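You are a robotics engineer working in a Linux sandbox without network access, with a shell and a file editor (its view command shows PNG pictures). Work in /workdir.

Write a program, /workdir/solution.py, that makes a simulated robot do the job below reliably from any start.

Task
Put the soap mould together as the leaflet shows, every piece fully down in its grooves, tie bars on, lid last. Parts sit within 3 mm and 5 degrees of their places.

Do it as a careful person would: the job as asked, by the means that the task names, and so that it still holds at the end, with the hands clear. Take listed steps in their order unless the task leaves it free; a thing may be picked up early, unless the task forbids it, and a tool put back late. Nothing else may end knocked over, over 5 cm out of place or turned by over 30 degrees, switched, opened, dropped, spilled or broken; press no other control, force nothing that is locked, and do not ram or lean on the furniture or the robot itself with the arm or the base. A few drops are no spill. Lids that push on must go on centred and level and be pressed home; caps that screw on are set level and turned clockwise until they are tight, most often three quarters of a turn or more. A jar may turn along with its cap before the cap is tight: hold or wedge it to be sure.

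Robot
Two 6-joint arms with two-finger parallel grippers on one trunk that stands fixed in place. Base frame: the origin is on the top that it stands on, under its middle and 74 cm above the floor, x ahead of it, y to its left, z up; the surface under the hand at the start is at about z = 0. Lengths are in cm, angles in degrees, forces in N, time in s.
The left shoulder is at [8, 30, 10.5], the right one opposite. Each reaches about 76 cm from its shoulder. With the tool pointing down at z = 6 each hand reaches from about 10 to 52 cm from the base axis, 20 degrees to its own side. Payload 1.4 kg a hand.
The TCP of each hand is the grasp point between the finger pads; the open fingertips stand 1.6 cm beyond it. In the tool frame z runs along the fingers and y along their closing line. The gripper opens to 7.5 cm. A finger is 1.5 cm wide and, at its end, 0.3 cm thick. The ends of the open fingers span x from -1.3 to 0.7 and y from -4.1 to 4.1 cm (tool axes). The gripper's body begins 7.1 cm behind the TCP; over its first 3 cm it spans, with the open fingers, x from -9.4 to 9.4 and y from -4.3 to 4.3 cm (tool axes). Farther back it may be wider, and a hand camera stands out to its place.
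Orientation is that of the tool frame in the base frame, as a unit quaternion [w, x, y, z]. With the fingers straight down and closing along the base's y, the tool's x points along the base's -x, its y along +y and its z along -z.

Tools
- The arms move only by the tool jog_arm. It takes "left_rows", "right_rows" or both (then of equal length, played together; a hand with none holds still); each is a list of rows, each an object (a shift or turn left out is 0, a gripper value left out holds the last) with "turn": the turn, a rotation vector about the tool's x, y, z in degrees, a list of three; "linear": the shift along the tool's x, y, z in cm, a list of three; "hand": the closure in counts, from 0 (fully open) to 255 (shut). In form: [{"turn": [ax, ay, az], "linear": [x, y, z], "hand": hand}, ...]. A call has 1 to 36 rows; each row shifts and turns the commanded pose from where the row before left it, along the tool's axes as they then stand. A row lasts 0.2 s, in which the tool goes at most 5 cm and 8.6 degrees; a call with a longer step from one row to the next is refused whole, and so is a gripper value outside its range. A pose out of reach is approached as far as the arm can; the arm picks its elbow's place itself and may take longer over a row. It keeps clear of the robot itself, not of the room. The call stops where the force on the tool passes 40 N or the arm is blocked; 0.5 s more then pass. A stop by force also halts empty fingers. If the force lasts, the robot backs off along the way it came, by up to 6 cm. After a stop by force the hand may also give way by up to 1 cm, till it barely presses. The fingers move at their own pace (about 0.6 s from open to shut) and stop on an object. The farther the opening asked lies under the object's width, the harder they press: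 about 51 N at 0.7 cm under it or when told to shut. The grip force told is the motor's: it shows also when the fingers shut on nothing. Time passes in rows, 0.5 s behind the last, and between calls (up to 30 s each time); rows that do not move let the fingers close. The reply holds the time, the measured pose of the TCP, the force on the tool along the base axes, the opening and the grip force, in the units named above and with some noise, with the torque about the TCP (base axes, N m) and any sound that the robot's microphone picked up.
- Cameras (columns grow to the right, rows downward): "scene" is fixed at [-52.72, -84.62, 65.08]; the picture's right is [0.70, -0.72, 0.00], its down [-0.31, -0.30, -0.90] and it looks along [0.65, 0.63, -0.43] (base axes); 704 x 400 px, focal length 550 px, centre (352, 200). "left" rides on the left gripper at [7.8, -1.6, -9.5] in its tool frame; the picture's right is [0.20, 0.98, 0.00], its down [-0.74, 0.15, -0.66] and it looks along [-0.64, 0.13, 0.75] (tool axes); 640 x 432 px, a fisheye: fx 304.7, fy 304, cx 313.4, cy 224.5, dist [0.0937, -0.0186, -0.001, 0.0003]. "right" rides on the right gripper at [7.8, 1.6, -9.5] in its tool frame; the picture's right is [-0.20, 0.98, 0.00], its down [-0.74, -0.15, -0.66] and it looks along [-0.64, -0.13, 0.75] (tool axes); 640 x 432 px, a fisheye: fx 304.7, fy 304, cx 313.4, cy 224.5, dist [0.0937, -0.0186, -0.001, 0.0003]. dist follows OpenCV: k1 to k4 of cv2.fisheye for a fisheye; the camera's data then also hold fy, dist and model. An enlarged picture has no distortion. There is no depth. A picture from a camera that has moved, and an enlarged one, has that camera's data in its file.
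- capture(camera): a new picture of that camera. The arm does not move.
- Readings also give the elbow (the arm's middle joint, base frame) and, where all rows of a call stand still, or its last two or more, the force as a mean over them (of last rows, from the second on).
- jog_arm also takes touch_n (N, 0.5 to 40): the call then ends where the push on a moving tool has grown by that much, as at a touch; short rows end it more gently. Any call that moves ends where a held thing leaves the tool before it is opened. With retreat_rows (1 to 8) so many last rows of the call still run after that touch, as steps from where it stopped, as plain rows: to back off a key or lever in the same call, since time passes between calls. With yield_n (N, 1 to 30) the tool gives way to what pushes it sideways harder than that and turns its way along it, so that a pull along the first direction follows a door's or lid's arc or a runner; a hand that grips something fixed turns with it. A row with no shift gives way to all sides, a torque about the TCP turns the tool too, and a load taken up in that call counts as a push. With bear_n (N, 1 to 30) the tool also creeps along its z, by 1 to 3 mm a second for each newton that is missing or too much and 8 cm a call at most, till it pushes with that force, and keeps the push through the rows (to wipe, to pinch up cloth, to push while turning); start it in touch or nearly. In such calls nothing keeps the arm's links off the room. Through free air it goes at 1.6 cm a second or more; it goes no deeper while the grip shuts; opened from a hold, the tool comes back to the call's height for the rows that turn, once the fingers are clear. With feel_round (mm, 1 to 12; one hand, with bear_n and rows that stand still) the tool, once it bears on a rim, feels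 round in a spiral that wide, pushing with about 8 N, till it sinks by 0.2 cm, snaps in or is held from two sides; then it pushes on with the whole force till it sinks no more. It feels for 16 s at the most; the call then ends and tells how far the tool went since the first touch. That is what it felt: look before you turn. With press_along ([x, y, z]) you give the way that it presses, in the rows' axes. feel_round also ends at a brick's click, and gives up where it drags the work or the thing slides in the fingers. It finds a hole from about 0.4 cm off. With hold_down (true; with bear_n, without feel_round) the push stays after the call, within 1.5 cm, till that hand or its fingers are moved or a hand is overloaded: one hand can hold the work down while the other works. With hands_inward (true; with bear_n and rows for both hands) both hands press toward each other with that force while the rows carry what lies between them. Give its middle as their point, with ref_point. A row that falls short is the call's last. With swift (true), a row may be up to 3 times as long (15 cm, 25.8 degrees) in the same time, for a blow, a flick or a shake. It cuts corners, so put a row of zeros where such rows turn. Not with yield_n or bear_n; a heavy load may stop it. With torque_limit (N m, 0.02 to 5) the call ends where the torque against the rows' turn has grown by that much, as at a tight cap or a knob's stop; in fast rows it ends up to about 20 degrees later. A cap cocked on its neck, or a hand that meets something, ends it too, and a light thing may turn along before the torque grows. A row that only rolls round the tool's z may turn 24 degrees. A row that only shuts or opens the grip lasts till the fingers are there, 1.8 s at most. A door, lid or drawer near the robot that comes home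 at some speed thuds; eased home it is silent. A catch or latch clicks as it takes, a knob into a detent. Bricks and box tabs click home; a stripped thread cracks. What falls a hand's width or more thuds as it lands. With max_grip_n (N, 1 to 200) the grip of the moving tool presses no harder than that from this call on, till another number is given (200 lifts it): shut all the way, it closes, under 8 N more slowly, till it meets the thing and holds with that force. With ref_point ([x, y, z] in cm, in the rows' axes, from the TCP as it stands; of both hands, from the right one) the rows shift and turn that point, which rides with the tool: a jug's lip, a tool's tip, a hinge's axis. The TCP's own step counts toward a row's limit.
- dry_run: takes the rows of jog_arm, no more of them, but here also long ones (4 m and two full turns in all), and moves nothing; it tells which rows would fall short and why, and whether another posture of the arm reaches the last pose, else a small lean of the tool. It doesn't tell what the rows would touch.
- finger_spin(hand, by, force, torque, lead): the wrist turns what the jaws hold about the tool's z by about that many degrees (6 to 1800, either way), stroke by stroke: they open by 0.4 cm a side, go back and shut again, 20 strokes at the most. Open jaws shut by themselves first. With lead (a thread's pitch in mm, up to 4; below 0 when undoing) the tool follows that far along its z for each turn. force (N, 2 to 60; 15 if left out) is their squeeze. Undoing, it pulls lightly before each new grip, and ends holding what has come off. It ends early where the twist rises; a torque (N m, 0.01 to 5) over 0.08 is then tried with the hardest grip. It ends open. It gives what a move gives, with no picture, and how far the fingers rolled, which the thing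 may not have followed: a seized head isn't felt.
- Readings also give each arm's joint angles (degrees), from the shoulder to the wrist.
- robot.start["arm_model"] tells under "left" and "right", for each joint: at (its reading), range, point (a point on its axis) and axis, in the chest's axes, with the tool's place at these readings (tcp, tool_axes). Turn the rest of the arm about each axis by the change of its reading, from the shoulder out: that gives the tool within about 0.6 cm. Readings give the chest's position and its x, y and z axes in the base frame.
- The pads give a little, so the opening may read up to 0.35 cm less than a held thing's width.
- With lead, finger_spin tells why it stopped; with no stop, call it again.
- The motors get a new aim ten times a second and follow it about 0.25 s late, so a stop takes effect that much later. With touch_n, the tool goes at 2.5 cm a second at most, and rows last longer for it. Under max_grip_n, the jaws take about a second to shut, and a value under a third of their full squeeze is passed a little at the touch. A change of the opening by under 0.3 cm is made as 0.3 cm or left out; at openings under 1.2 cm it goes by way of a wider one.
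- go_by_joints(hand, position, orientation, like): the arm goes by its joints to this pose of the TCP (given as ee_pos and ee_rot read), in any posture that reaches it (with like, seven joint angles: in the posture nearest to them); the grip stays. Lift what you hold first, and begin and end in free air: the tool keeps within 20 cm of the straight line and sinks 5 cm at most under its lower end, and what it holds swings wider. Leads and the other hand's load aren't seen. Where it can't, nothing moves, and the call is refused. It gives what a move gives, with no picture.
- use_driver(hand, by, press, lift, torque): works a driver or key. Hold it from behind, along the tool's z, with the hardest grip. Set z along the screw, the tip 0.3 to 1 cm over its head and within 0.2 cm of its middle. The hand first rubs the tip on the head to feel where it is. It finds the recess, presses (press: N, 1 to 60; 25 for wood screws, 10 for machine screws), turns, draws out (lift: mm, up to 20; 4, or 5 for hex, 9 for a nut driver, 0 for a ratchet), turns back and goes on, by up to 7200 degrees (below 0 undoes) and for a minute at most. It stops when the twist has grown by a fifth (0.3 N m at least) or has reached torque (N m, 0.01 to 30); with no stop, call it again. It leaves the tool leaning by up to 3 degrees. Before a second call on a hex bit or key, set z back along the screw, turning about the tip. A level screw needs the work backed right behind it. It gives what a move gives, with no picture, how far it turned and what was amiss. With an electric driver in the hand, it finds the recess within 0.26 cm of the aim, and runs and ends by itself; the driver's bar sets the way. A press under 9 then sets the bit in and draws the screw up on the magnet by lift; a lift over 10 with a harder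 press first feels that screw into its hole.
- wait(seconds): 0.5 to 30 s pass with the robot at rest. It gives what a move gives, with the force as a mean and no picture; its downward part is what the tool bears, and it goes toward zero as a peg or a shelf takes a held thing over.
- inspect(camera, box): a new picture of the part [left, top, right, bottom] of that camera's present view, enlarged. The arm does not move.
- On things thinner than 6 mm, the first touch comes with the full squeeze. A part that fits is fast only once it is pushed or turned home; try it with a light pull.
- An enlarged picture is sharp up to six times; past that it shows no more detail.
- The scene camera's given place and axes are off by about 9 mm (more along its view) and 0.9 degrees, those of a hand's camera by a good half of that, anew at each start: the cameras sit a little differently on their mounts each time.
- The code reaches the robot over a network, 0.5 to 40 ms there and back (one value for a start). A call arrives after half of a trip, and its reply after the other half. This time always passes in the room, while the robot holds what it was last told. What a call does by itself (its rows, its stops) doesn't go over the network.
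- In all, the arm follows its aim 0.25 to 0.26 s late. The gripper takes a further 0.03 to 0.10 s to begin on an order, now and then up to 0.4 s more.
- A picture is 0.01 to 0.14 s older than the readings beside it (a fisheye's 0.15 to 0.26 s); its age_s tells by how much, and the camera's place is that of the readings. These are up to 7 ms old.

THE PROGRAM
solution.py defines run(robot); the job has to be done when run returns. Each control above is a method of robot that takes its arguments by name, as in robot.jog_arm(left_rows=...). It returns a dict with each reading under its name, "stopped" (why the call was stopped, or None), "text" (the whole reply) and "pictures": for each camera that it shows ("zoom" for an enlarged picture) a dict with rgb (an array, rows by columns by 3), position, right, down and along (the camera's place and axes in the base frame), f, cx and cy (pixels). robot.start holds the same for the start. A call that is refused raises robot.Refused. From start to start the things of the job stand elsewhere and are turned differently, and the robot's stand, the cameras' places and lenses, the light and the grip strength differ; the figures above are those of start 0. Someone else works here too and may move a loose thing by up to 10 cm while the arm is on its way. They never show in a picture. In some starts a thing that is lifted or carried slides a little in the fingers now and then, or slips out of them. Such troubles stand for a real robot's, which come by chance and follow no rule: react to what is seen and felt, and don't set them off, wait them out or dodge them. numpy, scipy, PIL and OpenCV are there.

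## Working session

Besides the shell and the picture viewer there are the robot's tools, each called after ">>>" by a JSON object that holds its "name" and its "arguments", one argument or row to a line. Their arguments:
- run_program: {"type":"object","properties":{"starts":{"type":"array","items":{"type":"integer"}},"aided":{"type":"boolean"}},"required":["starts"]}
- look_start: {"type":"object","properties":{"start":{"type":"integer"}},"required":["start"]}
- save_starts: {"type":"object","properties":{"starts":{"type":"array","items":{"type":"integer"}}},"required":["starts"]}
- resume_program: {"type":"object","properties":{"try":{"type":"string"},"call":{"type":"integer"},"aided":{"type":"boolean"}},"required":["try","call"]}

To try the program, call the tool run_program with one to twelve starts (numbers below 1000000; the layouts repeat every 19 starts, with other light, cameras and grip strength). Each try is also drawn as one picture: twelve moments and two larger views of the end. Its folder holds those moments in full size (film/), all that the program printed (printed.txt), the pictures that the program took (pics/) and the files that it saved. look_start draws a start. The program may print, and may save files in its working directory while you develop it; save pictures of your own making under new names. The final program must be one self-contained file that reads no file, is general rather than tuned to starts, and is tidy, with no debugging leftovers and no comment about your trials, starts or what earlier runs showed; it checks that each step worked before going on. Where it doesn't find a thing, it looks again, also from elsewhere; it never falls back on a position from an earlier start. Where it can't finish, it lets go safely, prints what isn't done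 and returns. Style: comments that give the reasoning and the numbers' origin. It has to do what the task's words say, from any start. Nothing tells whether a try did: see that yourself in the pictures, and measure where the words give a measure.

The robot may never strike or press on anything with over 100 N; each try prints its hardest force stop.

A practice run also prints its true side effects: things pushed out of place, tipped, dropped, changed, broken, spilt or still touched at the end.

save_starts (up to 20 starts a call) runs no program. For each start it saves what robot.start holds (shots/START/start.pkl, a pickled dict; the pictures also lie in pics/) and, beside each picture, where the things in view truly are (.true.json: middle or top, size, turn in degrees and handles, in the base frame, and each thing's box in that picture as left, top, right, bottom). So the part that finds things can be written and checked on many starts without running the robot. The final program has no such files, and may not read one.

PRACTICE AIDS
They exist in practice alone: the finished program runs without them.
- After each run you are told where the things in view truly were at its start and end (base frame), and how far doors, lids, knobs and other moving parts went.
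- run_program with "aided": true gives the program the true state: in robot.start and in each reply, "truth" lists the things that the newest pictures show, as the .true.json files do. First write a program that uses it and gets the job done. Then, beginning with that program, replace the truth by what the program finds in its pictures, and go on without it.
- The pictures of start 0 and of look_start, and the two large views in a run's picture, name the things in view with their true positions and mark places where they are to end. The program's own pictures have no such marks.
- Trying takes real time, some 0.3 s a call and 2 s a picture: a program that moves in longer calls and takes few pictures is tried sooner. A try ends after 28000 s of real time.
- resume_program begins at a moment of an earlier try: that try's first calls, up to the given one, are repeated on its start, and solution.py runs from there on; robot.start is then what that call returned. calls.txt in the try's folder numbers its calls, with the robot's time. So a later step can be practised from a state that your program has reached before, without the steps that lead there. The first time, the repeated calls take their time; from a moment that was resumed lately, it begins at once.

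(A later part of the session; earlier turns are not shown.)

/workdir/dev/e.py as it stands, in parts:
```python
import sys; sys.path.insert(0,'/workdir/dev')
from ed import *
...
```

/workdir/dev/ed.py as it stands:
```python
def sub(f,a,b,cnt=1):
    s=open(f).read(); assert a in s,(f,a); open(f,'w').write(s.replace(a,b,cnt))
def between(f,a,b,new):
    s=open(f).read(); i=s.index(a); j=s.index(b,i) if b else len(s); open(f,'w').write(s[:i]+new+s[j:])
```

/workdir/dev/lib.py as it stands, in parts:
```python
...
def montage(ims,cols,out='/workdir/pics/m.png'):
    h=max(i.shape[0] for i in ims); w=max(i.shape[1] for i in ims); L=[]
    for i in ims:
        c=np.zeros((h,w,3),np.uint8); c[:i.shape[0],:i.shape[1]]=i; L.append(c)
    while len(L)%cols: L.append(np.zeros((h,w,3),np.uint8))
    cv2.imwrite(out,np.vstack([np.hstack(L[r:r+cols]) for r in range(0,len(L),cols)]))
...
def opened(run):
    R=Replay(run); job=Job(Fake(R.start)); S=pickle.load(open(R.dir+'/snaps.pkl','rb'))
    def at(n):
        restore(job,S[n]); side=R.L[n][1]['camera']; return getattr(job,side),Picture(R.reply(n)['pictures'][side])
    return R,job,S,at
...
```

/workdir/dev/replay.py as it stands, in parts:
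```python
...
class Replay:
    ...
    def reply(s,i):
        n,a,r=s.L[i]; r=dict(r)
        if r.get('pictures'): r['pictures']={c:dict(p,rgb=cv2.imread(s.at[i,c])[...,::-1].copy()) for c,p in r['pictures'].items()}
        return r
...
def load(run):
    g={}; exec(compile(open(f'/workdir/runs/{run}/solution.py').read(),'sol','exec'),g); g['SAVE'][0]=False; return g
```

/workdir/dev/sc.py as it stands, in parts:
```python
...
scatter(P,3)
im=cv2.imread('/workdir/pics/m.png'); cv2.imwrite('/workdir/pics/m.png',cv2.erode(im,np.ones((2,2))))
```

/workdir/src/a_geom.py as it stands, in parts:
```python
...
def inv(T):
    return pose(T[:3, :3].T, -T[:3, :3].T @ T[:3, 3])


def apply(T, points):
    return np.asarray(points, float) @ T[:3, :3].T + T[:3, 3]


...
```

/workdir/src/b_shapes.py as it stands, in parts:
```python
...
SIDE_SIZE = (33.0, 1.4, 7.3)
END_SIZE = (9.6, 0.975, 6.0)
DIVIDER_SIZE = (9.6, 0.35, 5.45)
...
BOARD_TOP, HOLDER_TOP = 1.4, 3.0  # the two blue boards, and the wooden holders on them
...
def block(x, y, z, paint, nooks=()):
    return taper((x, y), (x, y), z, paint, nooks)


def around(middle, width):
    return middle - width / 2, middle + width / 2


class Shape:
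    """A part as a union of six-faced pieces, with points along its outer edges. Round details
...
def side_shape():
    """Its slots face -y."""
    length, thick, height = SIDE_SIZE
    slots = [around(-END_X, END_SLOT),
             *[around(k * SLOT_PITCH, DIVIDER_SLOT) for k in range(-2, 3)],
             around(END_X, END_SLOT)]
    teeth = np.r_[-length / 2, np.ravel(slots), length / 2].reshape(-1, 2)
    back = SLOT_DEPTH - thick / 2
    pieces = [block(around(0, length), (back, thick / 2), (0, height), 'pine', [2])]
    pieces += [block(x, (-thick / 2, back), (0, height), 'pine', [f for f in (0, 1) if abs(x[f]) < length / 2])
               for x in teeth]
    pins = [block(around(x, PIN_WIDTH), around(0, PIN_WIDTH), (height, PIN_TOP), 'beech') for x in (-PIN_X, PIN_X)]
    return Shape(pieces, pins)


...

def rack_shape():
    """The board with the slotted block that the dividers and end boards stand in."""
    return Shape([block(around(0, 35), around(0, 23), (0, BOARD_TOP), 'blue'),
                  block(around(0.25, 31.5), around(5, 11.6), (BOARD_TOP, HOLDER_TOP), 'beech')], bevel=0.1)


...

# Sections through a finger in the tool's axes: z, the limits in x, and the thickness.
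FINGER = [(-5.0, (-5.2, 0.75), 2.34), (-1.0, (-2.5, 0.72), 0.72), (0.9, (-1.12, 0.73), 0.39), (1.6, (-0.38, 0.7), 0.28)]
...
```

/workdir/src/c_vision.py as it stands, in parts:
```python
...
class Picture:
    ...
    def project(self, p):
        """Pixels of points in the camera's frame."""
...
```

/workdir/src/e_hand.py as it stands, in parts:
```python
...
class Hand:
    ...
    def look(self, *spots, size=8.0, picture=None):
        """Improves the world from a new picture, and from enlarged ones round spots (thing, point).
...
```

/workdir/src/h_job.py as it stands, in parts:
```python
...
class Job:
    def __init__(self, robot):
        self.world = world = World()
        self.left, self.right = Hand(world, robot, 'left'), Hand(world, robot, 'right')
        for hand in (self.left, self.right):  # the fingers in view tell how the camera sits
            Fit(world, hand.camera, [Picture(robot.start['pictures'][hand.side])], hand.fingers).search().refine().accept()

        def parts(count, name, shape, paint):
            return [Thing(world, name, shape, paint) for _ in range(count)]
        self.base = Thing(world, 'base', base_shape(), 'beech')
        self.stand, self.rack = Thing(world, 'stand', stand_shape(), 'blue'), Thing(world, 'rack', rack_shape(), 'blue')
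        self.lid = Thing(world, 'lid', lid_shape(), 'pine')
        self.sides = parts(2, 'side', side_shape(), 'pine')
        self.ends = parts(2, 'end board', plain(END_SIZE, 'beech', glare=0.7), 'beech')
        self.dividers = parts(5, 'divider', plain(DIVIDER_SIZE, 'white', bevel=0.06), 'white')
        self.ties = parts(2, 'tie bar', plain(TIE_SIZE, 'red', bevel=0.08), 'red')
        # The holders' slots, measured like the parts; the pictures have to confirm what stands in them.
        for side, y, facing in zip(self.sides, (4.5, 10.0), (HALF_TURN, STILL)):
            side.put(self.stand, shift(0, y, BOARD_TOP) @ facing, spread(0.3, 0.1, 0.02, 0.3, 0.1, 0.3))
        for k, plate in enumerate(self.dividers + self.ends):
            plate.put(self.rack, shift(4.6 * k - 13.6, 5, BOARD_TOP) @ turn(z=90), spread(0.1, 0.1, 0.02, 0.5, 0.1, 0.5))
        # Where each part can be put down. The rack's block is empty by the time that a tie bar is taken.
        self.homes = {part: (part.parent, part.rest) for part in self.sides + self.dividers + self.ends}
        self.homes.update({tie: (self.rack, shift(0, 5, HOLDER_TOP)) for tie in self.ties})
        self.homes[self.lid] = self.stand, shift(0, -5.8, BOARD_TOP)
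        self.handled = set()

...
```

>>> {"name": "run_program", "arguments": {
  "starts": [0,2,3,4,5,9],
  "aided": true
}}

```text
start 0: the program ran to its end; ended at 102 s after 76 calls; force stops 0; side effects: none; picture: runs/023_start0/film.png
truly, at the start (base frame, cm): soap mould base middle [33.1, 6.2, 1.3], turned 141.0 degrees; grooved side middle [34.9, 52.3, 6.0], turned 1.0 degrees; grooved side middle [35.0, 46.8, 6.0], turned -179.0 degrees; mould lid middle [35.2, 36.5, 3.4], turned 1.0 degrees; end board middle [50.5, -21.5, 4.4], turned 0.0 degrees; end board middle [45.9, -21.5, 4.4], turned 0.0 degrees; divider middle [41.3, -21.5, 4.2], turned 0.0 degrees; divider middle [36.7, -21.5, 4.2], turned 0.0 degrees; divider middle [32.1, -21.5, 4.2], turned 0.0 degrees; divider middle [27.5, -21.5, 4.2], turned 0.0 degrees; divider middle [22.9, -21.5, 4.2], turned 0.0 degrees; tie bar middle [19.4, -37.0, 2.2], turned -121.0 degrees; tie bar middle [25.5, -29.8, 2.2], turned -95.0 degrees; soap mould dividers board middle [36.5, -26.5, 1.5], turned -90.0 degrees; soap mould sides board middle [35.1, 42.3, 1.5], turned -89.0 degrees; leaflet middle [64.5, 7.0, 13.3], turned -90.0 degrees
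truly, at the end (base frame, cm): soap mould base middle [33.1, 6.2, 1.3], turned 141.0 degrees; grooved side middle [34.9, 52.8, 6.0], turned 1.0 degrees; grooved side middle [34.1, 49.4, 6.1], turned -179.0 degrees; mould lid middle [35.2, 36.5, 3.4], turned 1.0 degrees; end board middle [50.2, -21.7, 5.2], turned 0.0 degrees; end board middle [45.9, -21.5, 4.4], turned 0.0 degrees; divider middle [41.5, -21.5, 4.2], turned 0.0 degrees; divider middle [38.3, -21.3, 3.2], turned -98.0 degrees; divider middle [32.1, -21.5, 4.2], turned 0.0 degrees; divider middle [27.5, -21.5, 4.2], turned 0.0 degrees; divider middle [22.5, -21.2, 5.8], turned 0.0 degrees; tie bar middle [19.4, -37.0, 2.2], turned -121.0 degrees; tie bar middle [25.5, -29.8, 2.2], turned -95.0 degrees; soap mould sides board middle [35.1, 42.3, 1.5], turned -89.0 degrees; soap mould dividers board middle [36.5, -26.5, 1.5], turned -90.0 degrees
end board 1 28 at [ 49.89 -21.7 ] [([50.2, -21.7, 5.2], 0.0, 12)]
divider 3 44 at [ 35.97 -21.86] [([41.5, -21.5, 4.2], 0.0, 4), ([38.3, -21.3, 3.2], -98.0, 90)]
divider 1 60 at [ 22.16 -21.75] [([41.5, -21.5, 4.2], 0.0, 4), ([38.3, -21.3, 3.2], -98.0, 90), ([22.5, -21.2, 5.8], 0.0, 0)]
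side 1 76 at [35.08 46.56] [([34.9, 52.8, 6.0], 1.0, 7), ([34.1, 49.4, 6.1], -179.0, 41)]

start 2: the program ran to its end; ended at 103 s after 76 calls; force stops 0; side effects: none; picture: runs/023_start2/film.png
truly, at the start (base frame, cm): soap mould base middle [32.5, 2.8, 1.3], turned 157.0 degrees; grooved side middle [34.3, 46.0, 6.0], turned 3.0 degrees; grooved side middle [34.6, 40.6, 6.0], turned -177.0 degrees; mould lid middle [35.2, 30.3, 3.4], turned 3.0 degrees; end board middle [50.5, -26.5, 4.4], turned 0.0 degrees; end board middle [45.9, -26.5, 4.4], turned 0.0 degrees; divider middle [41.3, -26.5, 4.2], turned 0.0 degrees; divider middle [36.7, -26.5, 4.2], turned 0.0 degrees; divider middle [32.1, -26.5, 4.2], turned 0.0 degrees; divider middle [27.5, -26.5, 4.2], turned 0.0 degrees; divider middle [22.9, -26.5, 4.2], turned 0.0 degrees; tie bar middle [22.1, -41.6, 2.2], turned -13.0 degrees; tie bar middle [55.9, -32.4, 1.1], turned 91.0 degrees; soap mould dividers board middle [36.5, -31.5, 1.5], turned -90.0 degrees; soap mould sides board middle [34.9, 36.1, 1.5], turned -87.0 degrees; leaflet middle [64.5, 2.0, 13.3], turned -90.0 degrees
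truly, at the end (base frame, cm): soap mould base middle [32.5, 2.8, 1.3], turned 157.0 degrees; grooved side middle [34.3, 46.0, 6.0], turned 3.0 degrees; grooved side middle [33.6, 40.5, 6.0], turned -176.0 degrees; mould lid middle [35.2, 30.3, 3.4], turned 3.0 degrees; end board middle [50.5, -26.6, 4.4], turned 0.0 degrees; end board middle [45.9, -26.5, 4.4], turned 0.0 degrees; divider middle [41.5, -26.5, 4.1], turned 0.0 degrees; divider middle [38.9, -26.5, 4.2], turned 0.0 degrees; divider middle [32.1, -26.5, 4.2], turned 0.0 degrees; divider middle [27.5, -26.5, 4.2], turned 0.0 degrees; divider middle [22.7, -26.5, 4.1], turned 0.0 degrees; tie bar middle [22.1, -41.6, 2.2], turned -13.0 degrees; tie bar middle [55.9, -32.4, 1.1], turned 91.0 degrees; soap mould sides board middle [34.9, 36.1, 1.5], turned -87.0 degrees; soap mould dividers board middle [36.5, -31.5, 1.5], turned -90.0 degrees
end board 2 28 at [ 49.27 -26.89] []
divider 1 44 at [ 35.34 -26.96] [([41.5, -26.5, 4.1], 0.0, 6), ([38.9, -26.5, 4.2], 0.0, 64)]
divider 2 60 at [ 21.39 -27.03] [([41.5, -26.5, 4.1], 0.0, 6), ([38.9, -26.5, 4.2], 0.0, 64), ([22.7, -26.5, 4.1], 0.0, 6)]
side 2 76 at [33.37 40.12] []

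start 3: the program ran to its end; ended at 104 s after 77 calls; force stops 0; side effects: none; picture: runs/023_start3/film.png
truly, at the start (base frame, cm): soap mould base middle [25.8, 6.7, 1.3], turned -31.0 degrees; grooved side middle [39.3, 54.1, 6.0], turned 8.0 degrees; grooved side middle [40.1, 48.6, 6.0], turned -172.0 degrees; mould lid middle [40.3, 37.6, 3.4], turned -1.0 degrees; end board middle [50.0, -20.7, 4.4], turned 1.0 degrees; end board middle [45.4, -20.8, 4.4], turned 1.0 degrees; divider middle [40.8, -20.9, 4.2], turned 1.0 degrees; divider middle [36.2, -21.0, 4.2], turned 1.0 degrees; divider middle [31.6, -21.1, 4.2], turned 1.0 degrees; divider middle [27.0, -21.2, 4.2], turned 1.0 degrees; divider middle [22.4, -21.3, 4.2], turned 1.0 degrees; tie bar middle [26.2, -38.3, 2.0], turned 41.0 degrees; tie bar middle [42.1, -35.5, 2.2], turned -120.0 degrees; soap mould dividers board middle [36.1, -26.0, 1.5], turned -89.0 degrees; soap mould sides board middle [40.7, 44.2, 1.5], turned -82.0 degrees; leaflet middle [64.5, 7.0, 13.3], turned -90.0 degrees
truly, at the end (base frame, cm): soap mould base middle [25.8, 6.7, 1.3], turned -31.0 degrees; grooved side middle [39.3, 54.1, 6.0], turned 8.0 degrees; grooved side middle [39.5, 48.5, 6.0], turned -172.0 degrees; mould lid middle [40.3, 37.6, 3.4], turned -1.0 degrees; end board middle [48.9, -21.5, 3.5], turned 87.0 degrees; end board middle [45.2, -20.8, 4.4], turned 1.0 degrees; divider middle [40.8, -20.9, 4.2], turned 1.0 degrees; divider middle [36.3, -21.0, 4.2], turned 1.0 degrees; divider middle [31.6, -21.1, 4.2], turned 1.0 degrees; divider middle [27.0, -21.2, 4.2], turned 1.0 degrees; divider middle [15.8, -22.8, 0.2], turned 1.0 degrees; tie bar middle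 [26.2, -38.3, 2.0], turned 41.0 degrees; tie bar middle [42.1, -35.5, 2.2], turned -120.0 degrees; soap mould sides board middle [40.7, 44.2, 1.5], turned -82.0 degrees; soap mould dividers board middle [36.1, -26.0, 1.5], turned -89.0 degrees
end board 2 27 at [ 50.13 -22.18] [([48.9, -21.5, 3.5], 88.0, 90), ([45.2, -20.8, 4.4], 1.0, 6)]
divider 1 43 at [ 36.09 -22.07] []
divider 2 61 at [ 22.13 -21.89] [([15.8, -22.8, 0.2], 1.0, 90)]
side 2 77 at [41.94 47.28] []

start 4: the program ran to its end; ended at 107 s after 77 calls; force stops 0; side effects: none; picture: runs/023_start4/film.png
truly, at the start (base frame, cm): soap mould base middle [30.3, 7.3, 1.3], turned -172.0 degrees; grooved side middle [40.7, 49.6, 6.0], turned -7.0 degrees; grooved side middle [40.1, 44.2, 6.0], turned 173.0 degrees; mould lid middle [38.9, 33.9, 3.4], turned -7.0 degrees; end board middle [50.5, -26.5, 4.4], turned 0.0 degrees; end board middle [45.9, -26.5, 4.4], turned 0.0 degrees; divider middle [41.3, -26.5, 4.2], turned 0.0 degrees; divider middle [36.7, -26.5, 4.2], turned 0.0 degrees; divider middle [32.1, -26.5, 4.2], turned 0.0 degrees; divider middle [27.5, -26.5, 4.2], turned 0.0 degrees; divider middle [22.9, -26.5, 4.2], turned 0.0 degrees; tie bar middle [24.7, -36.0, 2.2], turned 103.0 degrees; tie bar middle [21.4, -42.3, 2.2], turned 95.0 degrees; soap mould dividers board middle [36.5, -31.5, 1.5], turned -90.0 degrees; soap mould sides board middle [39.6, 39.7, 1.5], turned -97.0 degrees; leaflet middle [64.5, 2.0, 13.3], turned -90.0 degrees
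truly, at the end (base frame, cm): soap mould base middle [30.3, 7.3, 1.3], turned -172.0 degrees; grooved side middle [40.7, 50.1, 6.0], turned -7.0 degrees; grooved side middle [39.3, 46.9, 6.1], turned 173.0 degrees; mould lid middle [38.9, 33.9, 3.4], turned -7.0 degrees; end board middle [50.5, -26.5, 4.4], turned 0.0 degrees; end board middle [45.9, -26.5, 4.4], turned 0.0 degrees; divider middle [41.3, -26.5, 4.2], turned 0.0 degrees; divider middle [36.6, -26.5, 4.2], turned 0.0 degrees; divider middle [33.0, -26.6, 3.2], turned -156.0 degrees; divider middle [27.5, -26.5, 4.2], turned 0.0 degrees; divider middle [16.5, -26.5, 0.9], turned 180.0 degrees; tie bar middle [24.7, -36.0, 2.2], turned 103.0 degrees; tie bar middle [21.4, -42.3, 2.2], turned 95.0 degrees; soap mould sides board middle [39.6, 39.7, 1.5], turned -97.0 degrees; soap mould dividers board middle [36.5, -31.5, 1.5], turned -90.0 degrees
end board 1 27 at [ 45.99 -26.4 ] []
divider 1 43 at [ 32.06 -26.56] [([33.0, -26.6, 3.2], -156.0, 90)]
divider 1 59 at [ 22.82 -26.65] [([33.0, -26.6, 3.2], -156.0, 90), ([16.5, -26.5, 0.9], 180.0, 105)]
side 3 77 at [39.4  44.29] [([40.7, 50.1, 6.0], -7.0, 7), ([39.3, 46.9, 6.1], 173.0, 41)]

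start 5: the program ran to its end; ended at 104 s after 75 calls; force stops 0; side effects: none; picture: runs/023_start5/film.png
truly, at the start (base frame, cm): soap mould base middle [21.0, -3.1, 1.3], turned -64.0 degrees; grooved side middle [36.4, 44.0, 6.0], turned -8.0 degrees; grooved side middle [35.6, 38.5, 6.0], turned 172.0 degrees; mould lid middle [34.1, 28.3, 3.4], turned -8.0 degrees; end board middle [50.5, -31.5, 4.4], turned 0.0 degrees; end board middle [45.9, -31.5, 4.4], turned 0.0 degrees; divider middle [41.3, -31.5, 4.2], turned 0.0 degrees; divider middle [36.7, -31.5, 4.2], turned 0.0 degrees; divider middle [32.1, -31.5, 4.2], turned 0.0 degrees; divider middle [27.5, -31.5, 4.2], turned 0.0 degrees; divider middle [22.9, -31.5, 4.2], turned 0.0 degrees; tie bar middle [29.6, -50.7, 0.8], turned -90.0 degrees; tie bar middle [43.0, -46.0, 2.2], turned -4.0 degrees; soap mould dividers board middle [36.5, -36.5, 1.5], turned -90.0 degrees; soap mould sides board middle [34.9, 34.1, 1.5], turned -98.0 degrees; leaflet middle [64.5, -3.0, 13.3], turned -90.0 degrees
truly, at the end (base frame, cm): soap mould base middle [21.0, -3.1, 1.3], turned -64.0 degrees; grooved side middle [36.4, 44.4, 6.0], turned -8.0 degrees; grooved side middle [35.1, 41.2, 6.1], turned 172.0 degrees; mould lid middle [34.1, 28.3, 3.4], turned -8.0 degrees; end board middle [60.7, -31.4, 0.5], turned 24.0 degrees; end board middle [45.9, -31.5, 4.4], turned 0.0 degrees; divider middle [41.3, -31.5, 4.2], turned 0.0 degrees; divider middle [34.5, -32.0, 4.3], turned 2.0 degrees; divider middle [31.9, -31.5, 4.1], turned 0.0 degrees; divider middle [27.6, -31.5, 4.2], turned 0.0 degrees; divider middle [24.5, -31.2, 3.2], turned -104.0 degrees; tie bar middle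 [29.6, -50.7, 0.8], turned -90.0 degrees; tie bar middle [43.0, -46.0, 2.2], turned -4.0 degrees; soap mould sides board middle [34.9, 34.1, 1.5], turned -98.0 degrees; soap mould dividers board middle [36.5, -36.5, 1.5], turned -90.0 degrees
end board 2 26 at [ 50.09 -31.89] [([60.7, -31.4, 0.5], 24.0, 90)]
divider 1 43 at [ 36.1  -31.87] [([34.5, -32.0, 4.3], 2.0, 64), ([31.9, -31.5, 4.1], 0.0, 6)]
divider 2 59 at [ 22.35 -31.73] [([34.5, -32.0, 4.3], 2.0, 64), ([31.9, -31.5, 4.1], 0.0, 6), ([27.6, -31.5, 4.2], 0.0, 4), ([24.5, -31.2, 3.2], -104.0, 90)]
side 2 75 at [36.03 38.49] [([36.4, 44.4, 6.0], -8.0, 7), ([35.1, 41.2, 6.1], 172.0, 41)]

start 9: the program ran to its end; ended at 112 s after 79 calls; force stops 0; side effects: none; picture: runs/023_start9/film.png
truly, at the start (base frame, cm): soap mould base middle [25.7, 0.8, 1.3], turned 14.0 degrees; grooved side middle [37.4, 43.2, 6.0], turned -2.0 degrees; grooved side middle [37.2, 37.7, 6.0], turned 178.0 degrees; mould lid middle [36.5, 25.1, 3.4], turned 178.0 degrees; end board middle [50.5, -31.5, 4.4], turned 0.0 degrees; end board middle [45.9, -31.5, 4.4], turned 0.0 degrees; divider middle [41.3, -31.5, 4.2], turned 0.0 degrees; divider middle [36.7, -31.5, 4.2], turned 0.0 degrees; divider middle [32.1, -31.5, 4.2], turned 0.0 degrees; divider middle [27.5, -31.5, 4.2], turned 0.0 degrees; divider middle [22.9, -31.5, 4.2], turned 0.0 degrees; tie bar middle [28.6, -47.0, 2.2], turned -80.0 degrees; tie bar middle [53.3, -47.5, 2.2], turned 89.0 degrees; soap mould sides board middle [37.0, 33.2, 1.5], turned -92.0 degrees; soap mould dividers board middle [36.5, -36.5, 1.5], turned -90.0 degrees; leaflet middle [64.3, -2.7, 13.3], turned -89.0 degrees
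truly, at the end (base frame, cm): soap mould base middle [25.7, 0.8, 1.3], turned 14.0 degrees; grooved side middle [37.4, 43.2, 6.0], turned -2.0 degrees; grooved side middle [36.2, 37.8, 6.0], turned 178.0 degrees; mould lid middle [36.5, 25.1, 3.4], turned 178.0 degrees; end board middle [50.5, -31.4, 4.4], turned 0.0 degrees; end board middle [45.9, -31.5, 4.4], turned 0.0 degrees; divider middle [41.3, -31.5, 4.2], turned 0.0 degrees; divider middle [34.5, -31.9, 4.3], turned 1.0 degrees; divider middle [31.9, -31.5, 4.1], turned 0.0 degrees; divider middle [27.5, -31.5, 4.2], turned 0.0 degrees; divider middle [24.2, -31.4, 5.2], turned 0.0 degrees; tie bar middle [28.6, -47.0, 2.2], turned -80.0 degrees; tie bar middle [53.3, -47.5, 2.2], turned 88.0 degrees; soap mould sides board middle [37.0, 33.2, 1.5], turned -92.0 degrees; soap mould dividers board middle [36.5, -36.5, 1.5], turned -90.0 degrees
end board 2 30 at [ 51.72 -30.67] []
divider 2 46 at [ 37.81 -31.18] [([34.5, -31.9, 4.3], 1.0, 64), ([31.9, -31.5, 4.1], 0.0, 6)]
divider 2 63 at [ 23.94 -31.37] [([34.5, -31.9, 4.3], 1.0, 64), ([31.9, -31.5, 4.1], 0.0, 6), ([24.2, -31.4, 5.2], 0.0, 30)]
side 3 79 at [37.3  37.96] []
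```

```bash
cd /workdir; cat > dev/mm.py <<'E'
import sys,cv2,numpy as np,glob
cols=int(sys.argv[1]); sc=float(sys.argv[2]); ims=[]
for a in sys.argv[3:]:
    run,n=a.split(':'); raw=n.endswith('r'); n=int(n.rstrip('r'))
    if raw:
        sys.path.insert(0,'/workdir/dev'); from replay import Replay
        R=Replay(run); im=list(R.reply(n)['pictures'].values())[0]['rgb'][...,::-1]; im=cv2.resize(np.ascontiguousarray(im),None,fx=1.48,fy=1.48)
    else: im=cv2.imread(f'/workdir/runs/{run}/o{n:03d}.jpg')
    im=cv2.resize(im,None,fx=sc,fy=sc,interpolation=cv2.INTER_AREA); cv2.putText(im,a,(5,20),0,.6,(255,255,0),2); ims.append(im)
h=max(i.shape[0] for i in ims); w=max(i.shape[1] for i in ims); L=[]
for i in ims:
    c=np.zeros((h,w,3),np.uint8); c[:i.shape[0],:i.shape[1]]=i; L.append(c)
while len(L)%cols: L.append(np.zeros((h,w,3),np.uint8))
cv2.imwrite('/workdir/pics/m.png',np.vstack([np.hstack(L[r:r+cols]) for r in range(0,len(L),cols)]))
E
python3 dev/mm.py 3 0.6 023_start3:25r 023_start3:27r 023_start0:42r 023_start2:42r 023_start4:57r 023_start5:24r 023_start9:61r 023_start0:58r 023_start3:59r; grep -h reached runs/023*/note.txt | awk '$2==0' | tr -s ' ' | head -30
```

```text
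 reached 0 [ 0.11 0.12 0.33 -0.86 -0.27 0.53] -0.34
 reached 0 [-0.1 0.07 -0.07 0.02 -0.18 -0.32] 0.11
 reached 0 [-0.14 0.02 0.01 0.1 -0.26 -0.29] 0.07
 reached 0 [ 0.04 -0.03 -0.04 -0.03 -0.55 0.48] 0.02
 reached 0 [ 0.24 0.09 0.39 -0.45 -0.19 0.09] -0.46
 reached 0 [-0.07 -0.2 -0.05 0.23 -0.3 -0.33] 0.08
 reached 0 [-0.07 -0.18 -0.18 0.09 -0.07 -0.12] 0.18
 reached 0 [-0.16 0.05 -0.15 -0.24 -0.54 0.27] 0.19
 reached 0 [-0.08 0.07 0.1 -0.04 -0.47 0.02] -0.04
 reached 0 [-0.04 0. -0.05 0.36 0.04 -0.19] 0.06
 reached 0 [-0.01 -0.2 0.02 0.2 -0.29 -0.12] -0.02
 reached 0 [ 0.07 -0.07 0.26 0.42 0.05 -0.03] -0.26
 reached 0 [ 0.04 -0.12 -0.12 -0.04 -0.07 0.04] 0.08
 reached 0 [ 0.02 -0.08 -0. -0.06 -0.13 -0.14] -0.01
 reached 0 [-0.09 -0.03 -0.22 -0.05 -0.28 -0.41] 0.23
 reached 0 [-0.18 -0.02 -0.28 0.05 -0.35 0.37] 0.32
 reached 0 [-0.18 -0.09 -0.18 0.41 -0.11 -0.53] 0.25
 reached 0 [-0.19 -0.2 -0.16 0.22 -0.09 -0.19] 0.24
 reached 0 [ 0.05 -0.11 0. -0.39 -0.23 -0.28] -0.03
 reached 0 [-0.07 0.05 -0.09 0.06 -0.08 -0.06] 0.11
 reached 0 [-0.06 -0.09 -0.09 0.14 -0.28 0.25] 0.11
 reached 0 [-0.19 -0.04 -0.29 0.37 -0.04 -0.35] 0.35
 reached 0 [-0.15 -0.11 -0.16 0.04 -0.13 -0.28] 0.22
 reached 0 [-0.18 -0.01 -0.18 0.03 -0.65 0.17] 0.22
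```

View /workdir/pics/m.png

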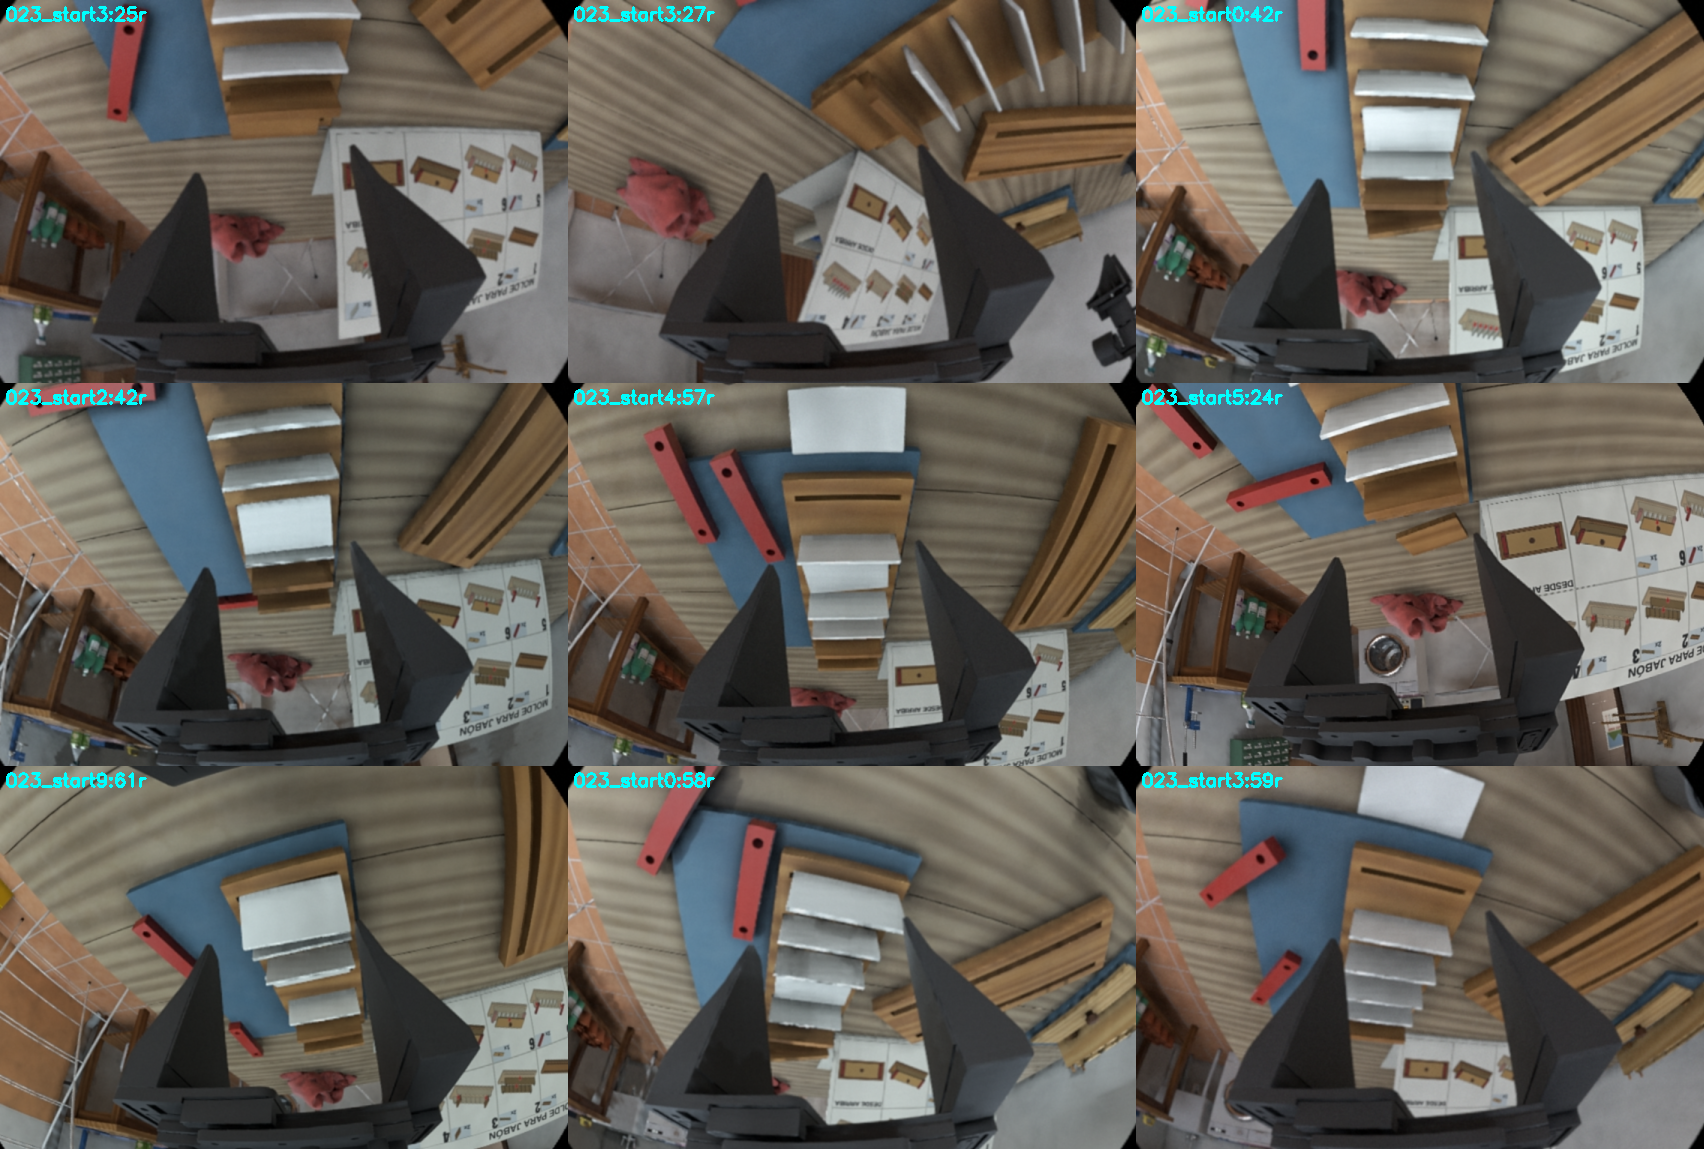

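```bash
cd /workdir; cat > dev/e.py <<'E'
import sys; sys.path.insert(0,'/workdir/dev')
from ed import *
F='/workdir/src/b_shapes.py'
between(F,"def rack_shape():","# Sections through",'''def between_slots(low, high, slots):
    """The stretches from low to high that these slots leave."""
    return np.r_[low, np.ravel(slots), high].reshape(-1, 2)


def rack_shape():
    """The board with the slotted block that the dividers and end boards stand in."""
    length, rise, row = around(0.25, 31.5), (BOARD_TOP, HOLDER_TOP), around(RACK_Y, END_SIZE[0] + RACK_PLAY[0])
    slots = [around(x, size[1] + RACK_PLAY[1]) for x, size in zip(RACK_X, 5 * [DIVIDER_SIZE] + 2 * [END_SIZE])]
    return Shape([block(around(0, 35), around(0, 23), (0, BOARD_TOP), 'blue'),
                  block(length, (RACK_Y - 5.8, row[0]), rise, 'beech', [3]),
                  block(length, (row[1], RACK_Y + 5.8), rise, 'beech', [2]),
                  *[block(x, row, rise, 'beech', [f for f in (0, 1) if x[f] not in length])
                    for x in between_slots(*length, slots)]], bevel=0.1)


def stand_shape():
    """The board with the two holders that the sides stand in."""
    length, slots = (2.45, 11.8), [around(y, SIDE_SIZE[1] + STAND_PLAY) for y in STAND_Y]
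    holders = [block(around(x, 3), y, (BOARD_TOP, HOLDER_TOP), 'beech') for x in (-11.1, 11.1) for y in between_slots(*length, slots)]
    return Shape([block(around(0, 35), around(0, 25), (0, BOARD_TOP), 'blue'), *holders], bevel=0.1)


''')
sub(F,"    teeth = np.r_[-length / 2, np.ravel(slots), length / 2].reshape(-1, 2)\n","    teeth = between_slots(-length / 2, length / 2, slots)\n")
sub(F,"on them\n","on them\nRACK_X, RACK_Y, STAND_Y = 4.6 * np.arange(7) - 13.6, 5.0, (4.5, 10.0)  # the holders' slots\nRACK_PLAY=(.3,.2); STAND_PLAY=.3\n")
E
python3 dev/e.py; cd dev; grep -n "look" ../runs/022_start3/note.txt | sed -n '1,400p' | grep -E " (3[5-9][0-9]|40[0-9]) right" | head -20 | cut -c1-100; grep -E "=====|approach" ../runs/022_start3/note.txt | cut -c1-40 | tr '\n' ' '
```

```text
341:     look 350 right 0.69 202 inn [ 0.05 -0.08  0.02  0.05  0.03  0.22] chi 2.9 ['rack']
345:     look 355 right 0.78 484 inn [-0.03 -0.05 -0.02 -0.01  0.08 -0.08] chi 2.6 
346:     look 358 right 0.92 836 inn [-0.11 -0.   -0.01 -0.01  0.05  0.06] chi 2.9 
351:     look 364 right 0.93 1071 inn [-0.05  0.02  0.05  0.1  -0.06  0.06] chi 3.4 
355:     look 368 right 0.93 1070 inn [-0.04 -0.03 -0.01 -0.03 -0.   -0.05] chi 2.9 
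362:     look 375 right 0.93 1059 inn [-0.05  0.01 -0.03 -0.08 -0.01 -0.  ] chi 2.5 
367:     look 380 right 0.93 1063 inn [ 0.01  0.   -0.    0.03  0.17 -0.02] chi 3.2 
371:     look 383 right 0.92 958 inn [-0.01  0.02  0.02 -0.03 -0.04 -0.  ] chi 1.9 
375:     look 385 right 0.92 971 inn [-0.03 -0.03 -0.01  0.01 -0.02 -0.01] chi 3.6 
382:     look 392 right 0.94 888 inn [-0.13 -0.02  0.04  0.04  0.1   0.04] chi 3.1 
386:     look 395 right 0.78 176 inn [-0.02 -0.17 -0.03 -0.18  0.11 -0.07] chi 2.3 
389:     look 400 right 0.88 265 inn [ 0.03  0.02  0.09 -0.11 -0.13 -0.28] chi 3.8 
390:     look 402 right 0.94 318 inn [ 0.1   0.07  0.05  0.04 -0.07  0.06] chi 2.3 
391:     look 404 right 0.95 333 inn [ 0.03  0.05  0.04  0.03 -0.02  0.07] chi 1.5 
395:     look 409 right 0.76 284 inn [ 0.02 -0.04 -0.   -0.01 -0.15 -0.01] chi 1.6 
===== finding the parts 0 ===== placing the base 10 ===== side 10   approach 17 side True [0.29 0.05 0.09  ===== side 41   approach 49 side True [-0.01  0.14  0. ===== clearing the left hand 69 ===== end board 71   approach 79 end board True [-0.12 -0.0 ===== end board 115   approach 123 end board True [ 0.21 -0. ===== divider 163   approach 171 divider True [ 0.06  0.06 ===== divider 209   approach 219 divider True [-0.27 -0.14 ===== divider 251   approach 259 divider True [ 0.02  0.02 ===== divider 292   approach 300 divider True [ 0.08 -0.03 ===== divider 342   approach 351 divider True [ 0.25  0.02 ===== tie bar 392   approach 405 tie bar True [-0.03 -0.05 ===== tie bar 430   approach 439 tie bar True [-0.28  0.04 ===== clearing the right hand 461 ===== lid 462   approach 469 lid True [-0.02  0.07  0. ===== clearing the left hand 512 
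```

```bash
cd /workdir/dev; cat > rect.py <<'E'
from lib import *
def rect(run,n,name,z,x0,x1,y0,y1,s=40):
    R,job,S,at=opened(run); h,p=at(n); h.look(picture=p); T=getattr(job,name).pose
    g=np.dstack(np.meshgrid(np.arange(x0,x1,1/s),np.arange(y0,y1,1/s))); g=np.dstack([g,np.full(g.shape[:2],z)])
    px=p.project(apply(inv(h.camera.pose)@T,g)).astype(np.float32)
    im=cv2.remap(p.rgb[...,::-1].copy(),px,None,cv2.INTER_CUBIC); im=np.clip(im*1.4,0,255).astype(np.uint8)
    sh=getattr(job,name).shape
    for q in sh.points[::3]:
        if abs(q[2]-z)<.01: cv2.circle(im,(int((q[0]-x0)*s),int((q[1]-y0)*s)),1,(0,255,0),-1)
    return im
if __name__=='__main__':
    ims=[rect('022_start3',n,'rack',3.0,-17,18,-2,12) for n in (395,400,346)]
    montage(ims,1)
E
grep -E "look .* right" ../runs/022_start3/note.txt | grep -E " 34[0-9] | 43[0-9] "| cut -c1-40; sed -i 's/(395,400,346)/(395,432,434)/' rect.py; python3 - <<'E'
import pickle
print([k for k in pickle.load(open('/workdir/runs/022_start3/snaps.pkl','rb')) if 338<k<352 or 392<k<440 or 40<k<50])
E
```

```text
     look 342 right 0.93 966 inn [-0.09 
     look 346 right 0.78 490 inn [ 0.06 
     look 348 right 0.75 452 inn [ 0.09 
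     look 430 right 0.94 727 inn [ 0.07 
     look 432 right 0.81 201 inn [-0.02 
     look 435 right 0.89 138 inn [-0.05 
     look 437 right 0.85 207 inn [ 0.04 
     look 439 right 0.85 268 inn [ 0.08 
[41, 44, 46, 48, 342, 346, 348, 350, 395, 400, 402, 404, 409, 412, 415, 421, 423, 425, 430, 432, 435, 437, 439]
```

```bash
cd /workdir/dev; sed -i 's/(395,432,434)/(395,400,432)/' rect.py; OMP_NUM_THREADS=1 python3 rect.py
```

```text
(no output)
```

View /workdir/pics/m.png

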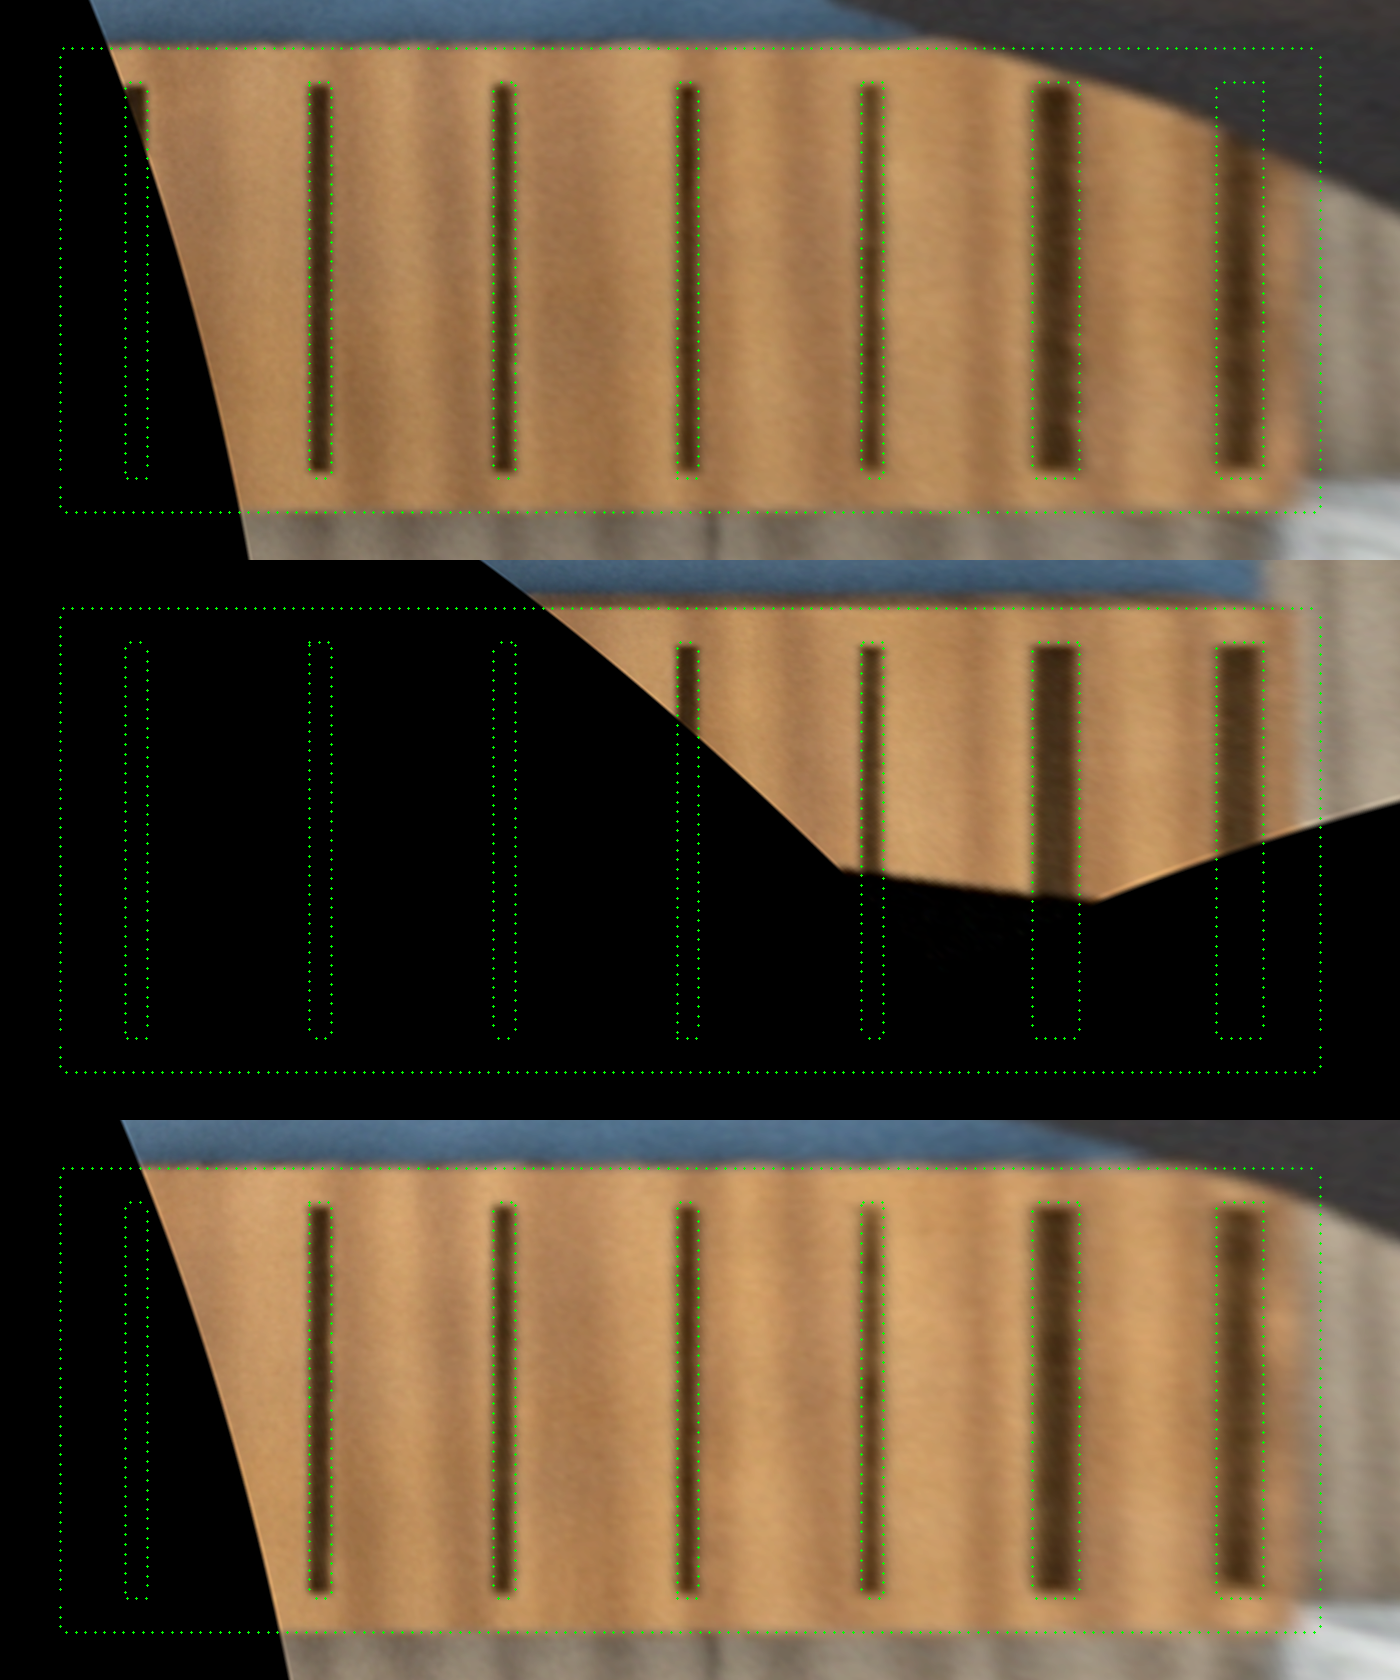

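```bash
cd /workdir; sed -i 's/RACK_PLAY=(.3,.2)/RACK_PLAY=(.12,.15)/; s/around(0.25, 31.5)/around(0.1, 31.0)/' src/b_shapes.py; cd dev; python3 - <<'E'
from rect import *
ims=[rect('023_start4',57,'rack',3.0,-18,-6,-2,13),rect('023_start3',59,'rack',3.0,-18,-6,-2,13),rect('023_start4',57,'rack',1.4,-20,-8,-2,13),rect('022_start3',465,'stand',3.0,-15,-7,1,14),rect('022_start3',465,'stand',3.0,7,15,1,14),rect('022_start3',44,'stand',3.0,-15,-7,1,14),rect('022_start2',543+1,'stand',3.0,7,15,1,14),rect('022_start2',532,'stand',3.0,7,15,1,14)]
montage(ims,4)
E
```

```text
Traceback (most recent call last):
  File "<stdin>", line 2, in <module>
  File "/workdir/dev/rect.py", line 3, in rect
    R,job,S,at=opened(run); h,p=at(n); h.look(picture=p); T=getattr(job,name).pose
                                ~~^^^
  File "/workdir/dev/lib.py", line 17, in at
    restore(job,S[n]); side=R.L[n][1]['camera']; return getattr(job,side),Picture(R.reply(n)['pictures'][side])
                ~^^^
KeyError: 544
```

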